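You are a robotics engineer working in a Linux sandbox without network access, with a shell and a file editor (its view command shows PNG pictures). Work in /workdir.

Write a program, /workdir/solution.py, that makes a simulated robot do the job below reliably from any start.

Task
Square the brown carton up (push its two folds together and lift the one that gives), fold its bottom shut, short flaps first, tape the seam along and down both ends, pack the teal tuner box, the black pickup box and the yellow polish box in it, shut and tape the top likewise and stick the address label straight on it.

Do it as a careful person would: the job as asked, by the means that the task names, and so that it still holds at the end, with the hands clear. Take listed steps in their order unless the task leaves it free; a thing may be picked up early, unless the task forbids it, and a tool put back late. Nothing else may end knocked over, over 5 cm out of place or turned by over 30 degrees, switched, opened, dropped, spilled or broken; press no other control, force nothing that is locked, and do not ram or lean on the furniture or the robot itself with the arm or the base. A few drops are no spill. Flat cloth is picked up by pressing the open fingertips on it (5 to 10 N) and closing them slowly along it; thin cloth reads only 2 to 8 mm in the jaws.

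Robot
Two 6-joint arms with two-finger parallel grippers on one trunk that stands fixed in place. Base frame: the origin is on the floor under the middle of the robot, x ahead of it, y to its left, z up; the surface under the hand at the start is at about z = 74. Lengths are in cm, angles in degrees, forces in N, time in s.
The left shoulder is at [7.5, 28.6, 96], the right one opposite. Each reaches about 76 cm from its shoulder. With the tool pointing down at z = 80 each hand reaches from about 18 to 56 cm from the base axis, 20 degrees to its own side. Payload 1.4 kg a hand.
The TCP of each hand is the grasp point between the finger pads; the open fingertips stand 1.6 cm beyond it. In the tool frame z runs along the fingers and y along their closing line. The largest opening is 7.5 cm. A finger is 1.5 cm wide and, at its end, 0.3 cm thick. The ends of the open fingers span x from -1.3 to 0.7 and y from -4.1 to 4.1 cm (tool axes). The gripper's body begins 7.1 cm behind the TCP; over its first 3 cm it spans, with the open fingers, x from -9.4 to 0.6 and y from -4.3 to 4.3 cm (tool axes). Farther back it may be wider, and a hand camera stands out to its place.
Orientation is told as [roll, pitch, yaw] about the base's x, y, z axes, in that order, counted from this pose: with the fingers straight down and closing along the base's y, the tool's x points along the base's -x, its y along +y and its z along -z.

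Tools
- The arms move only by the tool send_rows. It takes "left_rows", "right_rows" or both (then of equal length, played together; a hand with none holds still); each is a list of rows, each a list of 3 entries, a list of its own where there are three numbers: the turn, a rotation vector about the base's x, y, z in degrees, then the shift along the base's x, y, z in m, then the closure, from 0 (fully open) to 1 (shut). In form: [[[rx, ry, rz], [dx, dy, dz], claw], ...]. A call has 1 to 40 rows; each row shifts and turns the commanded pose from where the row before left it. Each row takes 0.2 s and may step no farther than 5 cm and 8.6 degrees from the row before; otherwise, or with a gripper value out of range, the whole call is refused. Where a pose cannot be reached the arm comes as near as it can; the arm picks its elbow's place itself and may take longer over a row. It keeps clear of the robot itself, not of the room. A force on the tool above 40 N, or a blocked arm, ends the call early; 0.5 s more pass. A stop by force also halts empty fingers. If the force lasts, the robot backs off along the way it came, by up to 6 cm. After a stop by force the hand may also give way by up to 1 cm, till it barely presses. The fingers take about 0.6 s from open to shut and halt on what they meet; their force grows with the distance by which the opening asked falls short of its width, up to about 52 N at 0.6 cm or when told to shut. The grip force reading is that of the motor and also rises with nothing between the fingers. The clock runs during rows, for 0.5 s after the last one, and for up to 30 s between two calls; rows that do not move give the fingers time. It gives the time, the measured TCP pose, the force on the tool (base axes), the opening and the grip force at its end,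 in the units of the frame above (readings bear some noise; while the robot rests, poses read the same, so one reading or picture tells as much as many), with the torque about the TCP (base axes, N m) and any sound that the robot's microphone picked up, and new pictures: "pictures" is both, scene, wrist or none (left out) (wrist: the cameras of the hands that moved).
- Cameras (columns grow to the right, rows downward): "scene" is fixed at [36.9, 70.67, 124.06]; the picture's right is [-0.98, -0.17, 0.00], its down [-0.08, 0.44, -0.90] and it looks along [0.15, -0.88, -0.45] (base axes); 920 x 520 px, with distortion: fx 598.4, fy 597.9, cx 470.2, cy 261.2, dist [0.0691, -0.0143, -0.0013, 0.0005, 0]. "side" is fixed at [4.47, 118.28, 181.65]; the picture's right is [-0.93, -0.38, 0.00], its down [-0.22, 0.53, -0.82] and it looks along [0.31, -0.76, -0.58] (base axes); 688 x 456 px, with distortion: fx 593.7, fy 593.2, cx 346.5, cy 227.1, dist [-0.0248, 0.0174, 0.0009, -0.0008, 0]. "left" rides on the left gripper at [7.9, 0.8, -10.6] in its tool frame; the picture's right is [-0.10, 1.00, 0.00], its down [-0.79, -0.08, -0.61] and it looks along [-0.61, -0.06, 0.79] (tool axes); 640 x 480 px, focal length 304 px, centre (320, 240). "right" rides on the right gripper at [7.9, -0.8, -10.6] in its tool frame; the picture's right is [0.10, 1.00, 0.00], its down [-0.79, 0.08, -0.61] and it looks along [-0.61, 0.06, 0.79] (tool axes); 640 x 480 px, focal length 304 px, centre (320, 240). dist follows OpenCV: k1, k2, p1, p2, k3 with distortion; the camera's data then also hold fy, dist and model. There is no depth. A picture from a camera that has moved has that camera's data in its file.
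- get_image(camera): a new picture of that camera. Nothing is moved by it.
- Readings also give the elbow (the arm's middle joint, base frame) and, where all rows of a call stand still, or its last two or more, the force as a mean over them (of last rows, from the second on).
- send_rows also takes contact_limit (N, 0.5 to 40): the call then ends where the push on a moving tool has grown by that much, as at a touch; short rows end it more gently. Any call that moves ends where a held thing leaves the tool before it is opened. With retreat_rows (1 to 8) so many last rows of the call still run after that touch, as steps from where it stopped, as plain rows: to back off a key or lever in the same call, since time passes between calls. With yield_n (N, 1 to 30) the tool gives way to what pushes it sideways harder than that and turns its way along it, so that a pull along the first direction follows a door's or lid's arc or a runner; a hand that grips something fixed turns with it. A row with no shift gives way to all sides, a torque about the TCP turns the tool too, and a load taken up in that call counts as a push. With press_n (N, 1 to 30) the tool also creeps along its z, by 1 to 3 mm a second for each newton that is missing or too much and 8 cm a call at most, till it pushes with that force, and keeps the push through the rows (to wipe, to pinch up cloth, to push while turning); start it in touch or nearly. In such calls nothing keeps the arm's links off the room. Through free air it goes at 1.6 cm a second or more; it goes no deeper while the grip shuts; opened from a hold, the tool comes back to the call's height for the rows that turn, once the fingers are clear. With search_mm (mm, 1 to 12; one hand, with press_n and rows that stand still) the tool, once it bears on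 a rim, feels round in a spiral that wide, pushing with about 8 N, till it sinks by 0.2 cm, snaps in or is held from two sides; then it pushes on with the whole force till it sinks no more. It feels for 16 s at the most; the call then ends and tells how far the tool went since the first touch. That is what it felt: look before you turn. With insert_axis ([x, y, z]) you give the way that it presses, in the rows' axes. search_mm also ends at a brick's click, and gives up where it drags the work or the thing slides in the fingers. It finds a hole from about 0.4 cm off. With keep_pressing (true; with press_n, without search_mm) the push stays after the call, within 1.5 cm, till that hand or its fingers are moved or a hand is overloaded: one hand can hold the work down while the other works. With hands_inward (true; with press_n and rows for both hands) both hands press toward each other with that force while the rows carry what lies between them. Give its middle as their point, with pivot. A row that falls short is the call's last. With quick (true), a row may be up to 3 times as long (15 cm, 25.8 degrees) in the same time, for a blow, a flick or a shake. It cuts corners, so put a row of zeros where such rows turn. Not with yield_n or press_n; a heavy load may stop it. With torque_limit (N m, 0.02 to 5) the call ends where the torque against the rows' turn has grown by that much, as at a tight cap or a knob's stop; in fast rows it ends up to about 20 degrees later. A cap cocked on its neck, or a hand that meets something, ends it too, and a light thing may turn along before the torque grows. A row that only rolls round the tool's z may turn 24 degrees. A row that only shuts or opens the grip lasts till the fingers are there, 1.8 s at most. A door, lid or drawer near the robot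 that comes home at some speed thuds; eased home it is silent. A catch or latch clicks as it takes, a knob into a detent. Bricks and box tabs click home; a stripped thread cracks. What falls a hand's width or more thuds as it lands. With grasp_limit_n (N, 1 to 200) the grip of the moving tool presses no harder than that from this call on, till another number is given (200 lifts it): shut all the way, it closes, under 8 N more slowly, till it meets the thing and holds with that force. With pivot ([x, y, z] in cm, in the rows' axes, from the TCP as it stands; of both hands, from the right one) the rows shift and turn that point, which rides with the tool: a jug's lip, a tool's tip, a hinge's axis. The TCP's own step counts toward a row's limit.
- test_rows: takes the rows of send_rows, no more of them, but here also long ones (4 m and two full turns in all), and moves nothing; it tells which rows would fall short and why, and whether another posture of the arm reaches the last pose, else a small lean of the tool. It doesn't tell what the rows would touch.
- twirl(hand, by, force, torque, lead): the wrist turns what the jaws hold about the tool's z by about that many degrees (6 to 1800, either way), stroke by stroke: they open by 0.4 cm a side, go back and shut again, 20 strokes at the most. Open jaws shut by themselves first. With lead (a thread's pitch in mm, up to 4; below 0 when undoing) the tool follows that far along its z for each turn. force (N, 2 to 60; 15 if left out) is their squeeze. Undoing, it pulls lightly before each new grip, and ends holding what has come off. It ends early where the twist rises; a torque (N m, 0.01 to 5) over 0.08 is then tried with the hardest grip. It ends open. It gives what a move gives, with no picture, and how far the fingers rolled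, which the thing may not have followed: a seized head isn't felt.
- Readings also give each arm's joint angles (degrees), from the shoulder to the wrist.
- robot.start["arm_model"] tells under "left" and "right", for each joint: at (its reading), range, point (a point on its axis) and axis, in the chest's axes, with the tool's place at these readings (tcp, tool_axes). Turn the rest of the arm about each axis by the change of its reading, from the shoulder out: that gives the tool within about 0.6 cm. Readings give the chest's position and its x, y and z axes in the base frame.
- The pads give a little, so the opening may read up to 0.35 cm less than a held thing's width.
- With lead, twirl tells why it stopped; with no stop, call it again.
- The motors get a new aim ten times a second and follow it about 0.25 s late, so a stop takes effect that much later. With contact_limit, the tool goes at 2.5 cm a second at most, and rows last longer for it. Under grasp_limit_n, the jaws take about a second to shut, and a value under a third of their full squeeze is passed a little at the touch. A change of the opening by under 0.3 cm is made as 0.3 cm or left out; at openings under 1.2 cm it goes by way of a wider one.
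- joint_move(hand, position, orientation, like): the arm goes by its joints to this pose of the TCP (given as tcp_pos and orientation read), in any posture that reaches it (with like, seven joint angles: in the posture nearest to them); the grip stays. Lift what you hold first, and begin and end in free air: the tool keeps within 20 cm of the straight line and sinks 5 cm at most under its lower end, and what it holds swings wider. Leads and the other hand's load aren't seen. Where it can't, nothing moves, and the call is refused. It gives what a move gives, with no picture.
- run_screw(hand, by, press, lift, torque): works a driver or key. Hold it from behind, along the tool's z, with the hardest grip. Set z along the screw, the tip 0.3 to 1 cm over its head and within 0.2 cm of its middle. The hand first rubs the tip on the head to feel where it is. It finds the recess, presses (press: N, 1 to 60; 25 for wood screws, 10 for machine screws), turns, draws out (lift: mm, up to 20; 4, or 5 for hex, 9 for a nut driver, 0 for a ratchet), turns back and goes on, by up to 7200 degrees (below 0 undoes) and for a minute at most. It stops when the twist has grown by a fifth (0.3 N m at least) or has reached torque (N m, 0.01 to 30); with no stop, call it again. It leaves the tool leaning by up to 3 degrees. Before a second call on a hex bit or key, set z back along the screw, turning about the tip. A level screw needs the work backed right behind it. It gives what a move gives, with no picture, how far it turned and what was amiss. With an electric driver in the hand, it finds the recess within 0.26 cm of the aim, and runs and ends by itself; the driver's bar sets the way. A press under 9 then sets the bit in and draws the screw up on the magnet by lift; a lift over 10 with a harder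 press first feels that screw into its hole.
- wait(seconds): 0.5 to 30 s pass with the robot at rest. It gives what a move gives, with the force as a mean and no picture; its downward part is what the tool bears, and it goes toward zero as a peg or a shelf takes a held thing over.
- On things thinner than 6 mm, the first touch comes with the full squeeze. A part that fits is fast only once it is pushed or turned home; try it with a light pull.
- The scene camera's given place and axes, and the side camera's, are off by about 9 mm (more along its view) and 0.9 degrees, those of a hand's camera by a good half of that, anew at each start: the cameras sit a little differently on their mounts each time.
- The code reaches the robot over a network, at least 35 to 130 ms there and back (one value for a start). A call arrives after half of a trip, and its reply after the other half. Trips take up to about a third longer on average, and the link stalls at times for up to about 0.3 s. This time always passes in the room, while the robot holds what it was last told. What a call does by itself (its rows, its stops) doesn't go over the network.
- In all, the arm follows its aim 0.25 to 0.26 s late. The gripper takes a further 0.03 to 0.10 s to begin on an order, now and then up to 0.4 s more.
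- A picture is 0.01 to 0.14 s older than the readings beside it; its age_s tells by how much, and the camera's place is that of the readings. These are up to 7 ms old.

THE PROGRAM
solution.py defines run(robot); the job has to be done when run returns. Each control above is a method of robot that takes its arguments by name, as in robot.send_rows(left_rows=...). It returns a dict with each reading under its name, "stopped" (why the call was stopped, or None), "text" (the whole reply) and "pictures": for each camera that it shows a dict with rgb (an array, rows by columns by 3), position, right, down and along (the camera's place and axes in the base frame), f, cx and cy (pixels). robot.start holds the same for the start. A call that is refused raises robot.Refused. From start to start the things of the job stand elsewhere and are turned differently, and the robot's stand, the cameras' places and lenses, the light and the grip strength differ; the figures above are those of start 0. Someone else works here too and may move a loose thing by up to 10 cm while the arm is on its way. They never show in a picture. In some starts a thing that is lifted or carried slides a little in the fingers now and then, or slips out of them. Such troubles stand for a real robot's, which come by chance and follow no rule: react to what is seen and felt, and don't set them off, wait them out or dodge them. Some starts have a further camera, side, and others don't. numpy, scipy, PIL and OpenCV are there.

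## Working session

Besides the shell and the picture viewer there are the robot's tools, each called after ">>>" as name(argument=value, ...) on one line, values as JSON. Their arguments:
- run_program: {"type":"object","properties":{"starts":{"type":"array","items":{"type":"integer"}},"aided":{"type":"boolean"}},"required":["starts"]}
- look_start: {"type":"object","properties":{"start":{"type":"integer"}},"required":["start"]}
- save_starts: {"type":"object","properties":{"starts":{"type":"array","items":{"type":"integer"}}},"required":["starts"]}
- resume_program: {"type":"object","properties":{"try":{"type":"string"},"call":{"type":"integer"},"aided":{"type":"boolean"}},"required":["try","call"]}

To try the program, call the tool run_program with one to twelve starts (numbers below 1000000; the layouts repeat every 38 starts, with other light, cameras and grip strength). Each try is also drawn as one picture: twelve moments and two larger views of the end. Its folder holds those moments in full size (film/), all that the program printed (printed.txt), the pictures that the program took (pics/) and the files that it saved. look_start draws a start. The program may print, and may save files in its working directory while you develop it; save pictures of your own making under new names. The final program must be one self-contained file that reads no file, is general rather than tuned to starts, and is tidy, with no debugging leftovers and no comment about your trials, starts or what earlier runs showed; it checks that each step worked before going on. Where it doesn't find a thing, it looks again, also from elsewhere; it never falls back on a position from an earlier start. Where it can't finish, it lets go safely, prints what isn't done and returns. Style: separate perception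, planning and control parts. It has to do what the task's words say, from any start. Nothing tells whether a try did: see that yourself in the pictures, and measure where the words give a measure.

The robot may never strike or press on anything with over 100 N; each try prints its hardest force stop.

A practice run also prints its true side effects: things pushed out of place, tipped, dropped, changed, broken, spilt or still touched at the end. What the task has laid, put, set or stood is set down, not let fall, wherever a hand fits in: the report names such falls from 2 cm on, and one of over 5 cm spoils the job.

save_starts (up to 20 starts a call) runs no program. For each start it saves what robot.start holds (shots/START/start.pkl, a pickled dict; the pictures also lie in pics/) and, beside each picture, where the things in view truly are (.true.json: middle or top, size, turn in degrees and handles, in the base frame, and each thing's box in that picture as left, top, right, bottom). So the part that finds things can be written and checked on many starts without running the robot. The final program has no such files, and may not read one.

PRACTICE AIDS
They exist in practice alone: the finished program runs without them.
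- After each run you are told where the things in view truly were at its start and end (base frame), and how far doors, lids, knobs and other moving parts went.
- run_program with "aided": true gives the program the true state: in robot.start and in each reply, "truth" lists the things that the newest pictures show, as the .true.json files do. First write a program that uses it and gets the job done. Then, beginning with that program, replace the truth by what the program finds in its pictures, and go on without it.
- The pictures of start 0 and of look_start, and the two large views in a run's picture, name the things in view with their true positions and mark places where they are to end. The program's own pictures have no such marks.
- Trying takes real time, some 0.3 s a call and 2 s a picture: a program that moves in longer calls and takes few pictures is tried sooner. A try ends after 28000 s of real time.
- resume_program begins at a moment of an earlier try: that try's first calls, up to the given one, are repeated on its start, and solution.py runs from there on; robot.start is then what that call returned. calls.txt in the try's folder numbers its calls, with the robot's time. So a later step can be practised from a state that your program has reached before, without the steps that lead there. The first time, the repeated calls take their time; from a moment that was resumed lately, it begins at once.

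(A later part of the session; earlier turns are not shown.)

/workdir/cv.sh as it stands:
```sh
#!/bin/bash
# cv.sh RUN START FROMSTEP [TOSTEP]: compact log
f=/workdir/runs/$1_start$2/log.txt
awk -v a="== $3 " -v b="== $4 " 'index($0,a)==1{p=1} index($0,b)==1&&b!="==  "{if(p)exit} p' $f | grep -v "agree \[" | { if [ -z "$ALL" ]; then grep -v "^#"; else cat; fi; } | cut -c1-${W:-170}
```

```bash
cd /workdir && ALL=1 ./cv.sh 095 57 square_up | head -70
```

```text
== square_up from call 52 cpu 24 MB 291
#53 t96 l [53.4 22.8 82.6] F6 g0.0 w 2.0 
#54 t98 r [ 40.7 -11.2  83.5] F1 g7.5 w 2.0 
   note brown carton [50.9 10.7] -107 err [ 0.1 -0.2] -0.8
   note brown carton [50.8 10.9] -106 err [ 0. -0.] -0.5
#57 t101 l [53.1 22.5 75.1] F3 g0.0 r [ 40.6 -11.2  76.6] F2 g7.5 w 2.0 
#58 t102 l [53.1 22.5 74.9] F5 g0.0 r [ 40.6 -11.3  76.4] F3 g7.5 w 2.0 
#59 t102 l [53.2 22.5 74.9] F1 g0.0 r [ 40.7 -11.2  76.4] F2 g7.5 w 2.0 
#60 t103 l [53.2 22.6 74.8] F1 g0.0 w 2.0 
#61 t106 l [52.7 22.3 74.3] F12 g0.0 r [40.8 -9.6 76.5] F9 g7.5 w 2.0 
#62 t112 l [52.7 22.3 74.3] F11 g0.0 r [42.3 -3.7 86.4] F3 g7.5 w 2.0 
   spread 32.98
   TRUE [48.6  3.6 74.6] 72.5 up 90 wall 2.0 B [0, 0, 0, 0] T [0, 0, 0, 0]
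   spread 32.98
   TRUE [48.6  3.6 74.6] 72.5 up 90 wall 2.0 B [0, 0, 0, 0] T [0, 0, 0, 0]
#65 t113 l [52.7 22.2 74.6] F5 g0.0 w 2.0 
#66 t115 r [42.6 -3.5 85.7] F5 g7.5 w 2.0 
#67 t116 l [52.7 22.2 80.4] F2 g0.0 r [42.6 -3.5 91.6] F2 g7.5 w 2.0 
#68 t122 l [53.1 22.7 82.4] F2 g0.0 w 2.0 
#69 t124 r [ 40.6 -11.2  83.8] F3 g7.5 w 2.0 
   note brown carton [51.2 11.1] -107 err [ 0.1 -0.1] 0.7
   note brown carton [50.8 10.9] -106 err [-0.3 -0.3] 1.5
#72 t126 l [53.1 22.3 75.1] F3 g0.0 r [ 40.5 -11.2  76.8] F3 g7.5 w 2.0 
#73 t127 l [53.  22.5 74.9] F3 g0.0 r [ 40.6 -11.2  76.7] F2 g7.5 w 2.0 
#74 t128 l [53.1 22.6 74.8] F2 g0.0 w 2.0 
#75 t131 l [52.7 22.2 74.3] F11 g0.0 r [41.5 -7.7 78. ] F2 g7.5 w 2.0 
#76 t136 l [52.8 22.2 74.4] F11 g0.0 r [42.4 -3.8 86.5] F2 g7.5 w 2.0 
   spread 33.0
   TRUE [48.6  3.6 74.6] 72.5 up 90 wall 2.0 B [0, 0, 0, 0] T [0, 0, 0, 0]
   spread 33.0
   TRUE [48.6  3.6 74.6] 72.5 up 90 wall 2.0 B [0, 0, 0, 0] T [0, 0, 0, 0]
#79 t138 l [52.9 22.2 74.6] F3 g0.0 w 2.0 
#80 t139 r [42.7 -3.6 85.8] F4 g7.5 w 2.0 
#81 t141 l [52.8 22.2 80.5] F5 g0.0 r [42.7 -3.6 91.7] F2 g7.5 w 2.0 
#82 t146 l [53.  22.8 82.4] F1 g0.0 w 2.0 
#83 t148 r [ 40.6 -11.3  83.3] F3 g7.5 w 2.0 
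   note brown carton [51.2 11.1] -107 err [ 0.2 -0.1] -0.5
   note brown carton [50.8 10.9] -106 err [-0.3 -0.3] 0.5
#86 t150 l [53.1 22.4 75. ] F2 g0.0 r [ 40.5 -11.1  76.3] F3 g7.5 w 2.0 
#87 t151 l [53.1 22.4 74.9] F1 g0.0 r [ 40.6 -11.1  76.2] F3 g7.5 w 2.0 
#88 t152 l [53.2 22.5 74.9] F3 g0.0 w 2.0 
#89 t152 l [53.2 22.7 75. ] F3 g0.0 w 2.0 
#90 t156 l [52.8 22.4 74.4] F12 g0.0 r [40.9 -9.6 76.5] F7 g7.5 w 2.0 
#91 t162 l [52.8 22.4 74.4] F11 g0.0 r [42.4 -3.8 86.5] F2 g7.5 w 2.0 
   spread 33.17
   TRUE [48.7  3.7 74.6] 71.9 up 90 wall 2.0 B [0, 0, 0, 0] T [0, 0, 0, 0]
   spread 33.17
   TRUE [48.7  3.7 74.6] 71.9 up 90 wall 2.0 B [0, 0, 0, 0] T [0, 0, 0, 0]
#94 t163 l [52.8 22.5 74.7] F5 g0.0 w 2.0 
#95 t164 r [42.6 -3.7 85.9] F3 g7.5 w 2.0 
#96 t166 l [52.7 22.4 80.6] F3 g0.0 r [42.7 -3.7 91.9] F2 g7.5 w 2.0 
#97 t171 l [53.2 22.7 82.4] F2 g0.0 w 2.0 
#98 t172 r [ 40.6 -11.2  83.7] F2 g7.5 w 2.0 
   note brown carton [51.3 11.2] -108 err [ 0.1 -0.1] 0.3
   note brown carton [50.8 10.9] -106 err [-0.4 -0.4] 1.5
#101 t175 l [53.2 22.4 75. ] F3 g0.0 r [ 40.6 -11.2  76.7] F1 g7.5 w 2.0 
#102 t176 l [53.1 22.5 74.8] F1 g0.0 r [ 40.7 -11.   76.6] F3 g7.5 w 2.0 
#103 t176 l [53.2 22.5 74.8] F4 g0.0 r [ 40.7 -11.1  76.6] F1 g7.5 w 2.0 
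#104 t177 l [53.1 22.6 74.9] F4 g0.0 w 2.0 
#105 t180 l [52.9 22.4 74.4] F11 g0.0 r [40.9 -9.7 76.8] F6 g7.5 w 2.0 
#106 t186 l [52.8 22.3 74.3] F10 g0.0 r [42.4 -3.9 86.5] F2 g7.5 w 2.0 
   spread 33.19
   TRUE [48.6  3.7 74.6] 72.5 up 90 wall 2.0 B [0, 0, 0, 0] T [0, 0, 0, 0]
   spread 33.19
   TRUE [48.6  3.7 74.6] 72.5 up 90 wall 2.0 B [0, 0, 0, 0] T [0, 0, 0, 0]
#109 t187 l [52.9 22.3 74.6] F3 g0.0 w 2.0 
#110 t189 r [42.6 -3.7 86. ] F2 g7.5 w 2.0 
#111 t191 l [52.7 22.3 80.5] F2 g0.0 r [42.6 -3.8 91.9] F2 g7.5 w 2.0 
!  MISHAP its fold does not give ['square_up:2925', 'square:2313']
   TRUE [48.5  3.7 74.6] 72.5 up 90 wall 2.0 B [0, 0, 0, 0] T [0, 0, 0, 0]
```

```bash
cd /workdir && cat src/f2_asquare.py && sed -n 1,260p src/h1_carton.py
```

```text
# ---------------------------------------------------------------- planning: squaring the carton

SHORT_WALL = RIGHT_FOLD - CREASE
TIP_HEIGHTS = (0.9, 1.15, 0.65, 1.0)
OVERBENT = -45
STILL_FLAT = 82
ELBOW_BENT = 48
CLEAR_OF_ROBOT = (22.5, 20.5, 18.3)
OVERRUN = 2.5
FOLD_GRIPS = sorted((abs(offset) / 12 + abs(tilt - 12) / 80, offset, tilt) for offset in (0, -2, 2, -3.6, 3.6) for tilt in (0, 12, 24, 36))


def under_middle(flat, shear):
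    """From the frame of the lying tube's front wall to that under its middle."""
    return flat @ Pose(X * WALL_HALF[1] * math.sin(math.radians(shear)))


def drag_stages(start, end, axes, gap):
    """A hand's aims: its fingertips press on a thing's top at one frame, and draw it along the table to another."""
    def aim(frame, z, down=0, ahead=0):
        return Aim.at(frame(0, 0, z), frame.R @ axes, vec(0.7, 0, 1.6), unit(end.p - start.p) * ahead - Z * down, gap)

    return {"above": [aim(start, 7)], "near": [aim(start, 1.2)],
            "drag": [aim(start, 0), aim(start, -0.2, 7), aim(start, -0.2, 7, 3), aim(end, -0.2, 7, 3), aim(end, -0.2, 7)],
            "off": [aim(end, 0.2), aim(end, 8)]}


def plan_drag(room, found, flat):
    def options(hand, x):
        for tilt, y, twist in itertools.product((12, 0, 24), (3, 7, 10), (0, -25, 25)):
            spot, axes = Pose((x, y, 1)), turn(X, tilt) @ turn(Z, twist * SIDE[hand]) @ tool_axes(-Z, -Y)
            yield abs(tilt - 12) / 40 + abs(y - 3) / 10 + abs(twist) / 60, drag_stages(found @ spot, flat @ spot, axes, 2.5)

    return {hand: room.choose(hand, options(hand, x), ignore=(CARTON, "table"), least=0.0, enough=2.0) for hand, x in (("left", -5), ("right", 21))}


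def stop_stages(flat, slide, offset, tilt, swing):
    """The shut left hand's aims: leaning outward, its tip backs the left fold and later shoves the carton along."""
    def aim(x, z, lean=30, ahead=0, down=0, share=0.0):
        axes = flat.R @ turn(Z, -swing) @ turn(X, tilt) @ turn(Y, -lean) @ tool_axes(-Z, -Y)
        corner = vec(0.7 if tilt or swing else -0.3, 0, 1.6)
        return Aim.at(flat(LEFT_FOLD + slide * share + x, offset, z), axes, corner, flat.R @ vec(ahead, 0, -down), 0.0)

    backing = aim(-0.3, 0, down=7)
    return {"above": [aim(-1.2, 8)], "beside": [aim(-0.9, 0.45)], "squeeze": [aim(-0.3, 0.35), backing], "pop": [backing],
            "raise": [backing, aim(-0.3, 0.9, 31, 3), aim(0.3, 2.1, 33, 8)],
            "shove": [aim(0.2, 2.2, 35, 8, share=0.36), aim(-0.2, 1.7, 39, 8, share=0.72), aim(-0.3, 1.1, 43, 8, share=1), aim(-0.3, 0.7, 43, 8, share=1)],
            "leave": [aim(-2, 2.5, 45, share=1), aim(-8, 9, 40, share=1), aim(-14, 17, 30, share=1)]}


def lift_stages(flat, slide, offset, tilt, tip, shear=90):
    """The open right hand's aims: the tip of its outer finger squeezes and lifts the right fold, then both fingers bend it over."""
    def aim(x, z, lean=18, squeeze=0, down=0, share=0.0, pitch=0.0, deep=0.0):
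        axes = flat.R @ turn(X, tilt + pitch * max(0, 25 - tilt)) @ turn(Y, lean) @ tool_axes(-Z, -Y)
        corner = vec(0.7 if tilt or pitch else -0.3, -FULL_GAP / 2, 1.6 - deep)
        push = unit(vec(LEFT_FOLD - x, 0, -z)) * squeeze - Z * down
        return Aim.at(flat(x + slide * share, offset, z), axes, corner, flat.R @ push, FULL_GAP)

    def arc(angle, lean, squeeze=0, down=0, share=1.0, pitch=1.0, deep=0.0):
        x, _, z = vec(CREASE + 0.1, 0, CARD) + turn(Y, -max(angle, 87 - shear)) @ X * SHORT_WALL
        return aim(x, z, lean, squeeze, down, share, pitch, deep)

    if shear > STILL_FLAT:
        beside = aim(RIGHT_FOLD + 0.6, tip)
        squeezing = [aim(RIGHT_FOLD + 0.3, tip)] * 2 + [aim(RIGHT_FOLD, tip), aim(RIGHT_FOLD, tip, 18, 8)]
        popping = [aim(RIGHT_FOLD, tip + 2.5, 18, squeeze) for squeeze in (10, 18, 26)]
    else:
        beside = arc(0, 18, 0, 0, 0, 0, 0.3).away(flat.R[:, 0] * 1.2)
        squeezing = [beside] * 2 + [arc(0, 18, squeeze, 0, 0, 0, 0.4) for squeeze in (0, 6)]
        popping = squeezing[-1:]
    return {"above": [beside.away(Z * 7)], "beside": [beside], "squeeze": squeezing,
            "pop": popping + [arc(22, 18, 18, 0, 0, 0, 0.3), arc(34, 18, 12, 0, 0, 0, 0.4)],
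            "raise": [arc(48, 18, 6, 0, 0, 0, 0.45), arc(62, 18, 3, 0, 0, 0, 0.5), arc(62, 17, 9, 0, 0, 0.3, 0.2)],
            "shove": [arc(72, 15, 9, 0, 0.36, 0.6, 0.2), arc(86, 12, 9, 0, 0.72, 0.9, 0.2), arc(100, 8, 9, deep=0.2), arc(102, -4, 9, 8)],
            "leave": [arc(102, -4, 4, 10)],
            "again": [arc(87 - shear, -4).away(flat.R @ vec(1, 0, 4)), arc(87 - shear, -4).away(flat.R[:, 0]), arc(90 - shear, -4, 3, 3),
                      arc(95 - shear / 2, -4, 3, 4), arc(100, -4, 0, 8)],
            "bend": [arc(angle, -4, 0, 10) for angle in (112, 125, 135, 140)],
            "release": [arc(angle, -4, 0, down) for angle, down in ((130, 6), (115, 4), (100, 2))]
            + [arc(90, -4).away(flat.R @ vec(out, 0, up)) for out, up in ((0, 0.3), (3.5, 0.5), (4, 5))]}


def lift_options(flat, slide, tip, shear):
    """An arm that is nearly stretched follows its aims badly."""
    for cost, *grip in FOLD_GRIPS:
        stages = {name: aims for name, aims in lift_stages(flat, slide, *grip, tip, shear).items() if name != "again"}
        yield cost + max(0, ELBOW_BENT - inverse("right", stages["raise"][1].pose)[2]) / 25, stages


def plan_bending(room, flat, shear, left):
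    """The right hand's aims that bend the open tube over once more."""
    options = ((cost, {name: aims for name, aims in lift_stages(flat, 0, *grip, 1, shear).items() if name in ("again", "bend", "release")})
               for cost, *grip in FOLD_GRIPS)
    return room.choose("right", options, left, ignore=[CARTON], least=0.0, enough=1.2)


def plan_squaring(room, found, tip, may_drag, shear=90):
    """Both hands' aims for each stage of squaring, the frame to which they first drag the carton, and that of its front wall afterwards."""
    conditions = dict(ignore=(CARTON, "table"), least=-1.0, enough=1.2)
    best, plan, tried = -math.inf, None, set()
    slides = sorted(range(4, 13, 2), key=lambda slide: abs(found(slide + OVERRUN, 0, 0)[1] - 1))
    homeward = found.toward(Pose((43, 5, TABLE_Z), turn(Z, -85)), 0.5)
    for start, clear, slide in itertools.product([found, homeward][:1 + may_drag], CLEAR_OF_ROBOT, slides):
        tube = lying(under_middle(start @ Pose(X * slide), OVERBENT), OVERBENT).blocks()
        corners = np.vstack([line(*block.corners()[[0, 3, 7, 4, 0]]) for block in tube])
        lack = clear - corners[corners[:, 2] > TABLE_Z + 8, 0].min()
        drag = X * (lack + 0.5 if lack > 1 and may_drag else 0)
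        if (start is found, slide, *drag) in tried:
            continue
        tried.add((start is found, slide, *drag))
        flat = start.shifted(drag)
        stops = ((cost + swing / 40, stop_stages(flat, slide, *grip, swing)) for swing in (0, 15, 30) for cost, *grip in FOLD_GRIPS)
        left = room.rank("left", stops, **conditions)
        right = room.rank("right", lift_options(flat, slide, tip, shear), **conditions)
        ease = min(left[0], right[0], room.space(corners + drag, [CARTON]) + 0.3)
        if start is not found:
            ease = min(ease, room.space(line(*FLAT_CARTON.on(flat).corners()[[1, 3, 7, 5, 1]]), [CARTON])) - 0.3
        if ease > best + 0.15:
            best, plan = ease, ({"left": left[1], "right": right[1]}, flat, flat @ Pose(X * (slide + OVERRUN)))
        if best > 0.5:
            break
    if best < -1.2:
        raise Trouble("there is no room to square the carton")
    return plan


# ---------------------------------------------------------------- control: squaring and carrying the carton

SQUARE_ENOUGH = 11
LEANS_FAR = 36
BENT = 22
DRAG_PACES = ("near", 1.5), ("drag", 0.6), ("off", 1.5)


class Skill:
    def __init__(self, eyes):
        self.eyes, self.arms, self.room = eyes, eyes.arms, eyes.room

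    def spread(self):
        """How far apart the points are with which the two hands work."""
        return float(np.linalg.norm(self.arms.place("left") - self.arms.place("right")))


class Squaring(Skill):
    """Opens the flat carton to a square tube."""

    def go(self, stages, stage, pace, hands=tuple(SIDE)):
        """Goes through a stage, or as far as the card lets the hands; what came of it is seen afterwards."""
        with contextlib.suppress(Halted):
            self.arms.move({hand: stages[hand][stage] for hand in hands}, pace)

    def square(self):
        """Returns the frame of the front wall, on which the tube lies."""
        for tip in TIP_HEIGHTS:
            stages, after = self.approach(tip)
            self.pop(stages)
            if 35.3 < self.spread() < 37.0:
                self.open_out(stages)
                return after
            self.give_up(stages)
        raise Trouble("its fold does not give")

    def pop(self, stages):
        self.go(stages, "beside", 1.2)
        self.arms.settle(*SIDE, within=0.1)
        self.go(stages, "squeeze", 0.35)
        self.go(stages, "pop", 0.5)

    def open_out(self, stages):
        self.go(stages, "raise", 0.7)
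        self.go(stages, "shove", 0.9)
        self.go(stages, "leave", 2.0)
        self.go(stages, "bend", 1.0, ["right"])
        self.go(stages, "release", 1.0, ["right"])

    def true_up(self, middle):
        """Bends the tube, which lies about over a level frame, over again while it leans."""
        for tries_left in (3, 2, 1, 0):
            shear = self.eyes.tube(middle).shear
            if shear < SQUARE_ENOUGH:
                return
            if tries_left:
                middle = self.rebend(under_middle(self.eyes.frame, -shear), shear)
        raise Trouble("it does not stay square")

    def rebend(self, flat, shear):
        """Bends the leaning tube on the frame of its front wall, with both hands if it leans far. Returns that frame afterwards."""
        arms = self.arms
        if shear > STILL_FLAT:
            self.eyes.note(CARTON, flat)
            return self.square()
        arms.rest("left")
        if shear > LEANS_FAR:
            stages, _, flat = plan_squaring(self.room, flat, 1, False, shear)
            for hand in ("right", "left"):
                arms.travel(hand, stages[hand]["above"][0])
            self.pop(stages)
            self.open_out(stages)
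            return flat
        stages = plan_bending(self.room, flat, shear, arms.posture("left"))
        arms.travel("right", stages["again"][0])
        for stage in ("again", "bend", "release"):
            self.go({"right": stages}, stage, 1.0, ["right"])
        return flat

    def approach(self, tip):
        """Brings the fingertips over both folds; a carton that lies where the hands have no room is first dragged away from there."""
        arms, eyes = self.arms, self.eyes
        for attempt in range(7):
            found = eyes.places[CARTON]
            stages, flat, after = plan_squaring(self.room, found, tip, attempt < 4)
            misplaced = found.gap(flat)[0] > 0.5
            if misplaced:
                stages = plan_drag(self.room, found, flat)
            for hand in SIDE:
                arms.travel(hand, stages[hand]["above"][0])
            if not eyes.stays(CARTON, *SIDE):
                continue
            if not misplaced:
                return stages, after
            for stage, pace in DRAG_PACES:
                self.go(stages, stage, pace)
            eyes.note(CARTON, flat)
            eyes.locate(CARTON, [arms.look(hand) for hand in SIDE])
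        raise Trouble("it does not stay in its place")

    def give_up(self, stages):
        """Lowers a fold that has not given, or lets go of one that has slipped, and lifts both hands off."""
        arms, held = self.arms, stages["right"]["squeeze"][-1]
        if self.spread() > 37.0:
            arms.move({"right": [held.changed(push=held.push / 2), stages["right"]["squeeze"][0]]}, 0.8)
        for hand in SIDE:
            arms.relax(hand)
        arms.move({hand: arms.aim[hand].away(Z * 6) for hand in SIDE}, 1.2)


class Carrying(Skill):
    """Moves the opened carton, by a flap or pressed between both hands."""

    def clamp(self, aims):
        """Takes both hands through their aims at the end walls, as long as they hold the carton between them."""
        arms = self.arms

        def go(part, pace):
            arms.move({hand: aims[hand][part] for hand in SIDE}, pace)

        for hand in SIDE:
            arms.travel(hand, aims[hand][0])
        go(1, 1.2)
        arms.settle(*SIDE)
        go(slice(2, 4), 0.4)
        for k in range(4, len(aims["left"]) - 2, 2):
            if abs(self.spread() - 2 * END_FACE) < 1.8:
                go(slice(k, min(k + 2, len(aims["left"]) - 2)), 1.0)
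        arms.move({hand: [aim.away(-unit(aim.push) * out) for out in (0, 2.5)] for hand, aim in arms.aim.items()}, 0.7)

    def stand_up(self, goal):
        """Sets the lying tube on its top end, as near to a level frame as can be."""
        arms, eyes = self.arms, self.eyes
        hand, stages, carton = plan_standing_up(self.room, eyes.carton, goal)
        arms.rest(OTHER[hand])
        arms.travel(hand, stages["near"][0])
        arms.move({hand: stages["about"]}, 1.2)
        arms.settle(hand)
        arms.move({hand: stages["hook"][0]}, 0.5, rest=2, grasp_limit_n=FULL_GRIP)
        arms.move({hand: stages["hook"][1:]}, 1.0)
        arms.grip(hand, 0.0)
        self.set_down(hand, stages, carton)

    def set_down(self, hand, stages, carton):
        """Carries the carton by the flap that a hand holds, lets it down and looks at it."""
        arms = self.arms
        arms.move({hand: stages["carry"]}, 1.2)
        arms.settle(hand)
        arms.move({hand: stages["down"]}, 0.7)
        arms.grip(hand, stages["off"][0].gap)
        arms.move({hand: stages["off"]}, 1.5)
        self.eyes.expect(carton)
        self.eyes.standing(SHORT_BENT if self.eyes.flaps[0].min() > BENT else UPRIGHT)

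    def shift(self, goal):
        """Brings the standing carton to a level frame, hanging from one of its upper flaps."""
        arms, eyes = self.arms, self.eyes
        for _ in range(4):
            cartons = free_places(self.room, eyes.carton.ground, goal, eyes.carton.below)
            shift, spin = eyes.carton.pose.gap(cartons[0].pose)
            if shift < 1.0 and spin < 3:
                return
            hand, stages, carton = plan_shift(self.room, eyes.carton, cartons[:-1])
            arms.rest(OTHER[hand])
            arms.travel(hand, stages["near"][0])
            arms.move({hand: stages["about"]}, 1.2)
            arms.settle(hand)
            arms.grip(hand, 0.0, grasp_limit_n=FULL_GRIP)
            self.set_down(hand, stages, carton)

    def swivel(self, spin, *states):
        """Turns the standing carton on the spot."""
        arms, eyes = self.arms, self.eyes
        aims, carton = plan_swivel(self.room, eyes.carton, spin, flap_height(eyes.flaps[1].min()))
        for hand in SIDE:
            arms.travel(hand, aims[hand][0])
        arms.settle(*SIDE)
        arms.move({hand: aims[hand][1:] for hand in SIDE}, 0.6)
        eyes.expect(carton)
        eyes.standing(*states)

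    def take(self, plan, goal, *states):
        """Carries the carton between both hands by a plan; one that stands where they have no room to take it is turned first."""
        for _ in range(3):
            try:
                aims, carton = plan(self.room, self.eyes.carton, goal)
            except Trouble:
                self.swivel(np.clip(wrap(goal.yaw + 4 - self.eyes.carton.pose.yaw, 180), 7, 25), *states)
            else:
                self.clamp(aims)
                return self.eyes.expect(carton)
        raise Trouble("the hands have no room to take the carton")

    def lift_to(self, goal, *states):
        """Brings the carton back to a level frame if it has been pushed off it."""
        shift, spin = self.eyes.carton.ground.gap(goal)
        if shift > 2.5 or spin > 5:
            self.take(plan_lift, goal, *states)
            self.eyes.standing(*states)

    def turn_over(self, goal):
        """Turns the carton from its open top on to its shut bottom, at a level frame."""
        carton = self.take(plan_turning_over, goal, SHUT)
        if self.eyes.inspect(TURNING_FORMS, carton.ground).below != SHUT_HEIGHT:
            raise Trouble("it has not turned over")
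```

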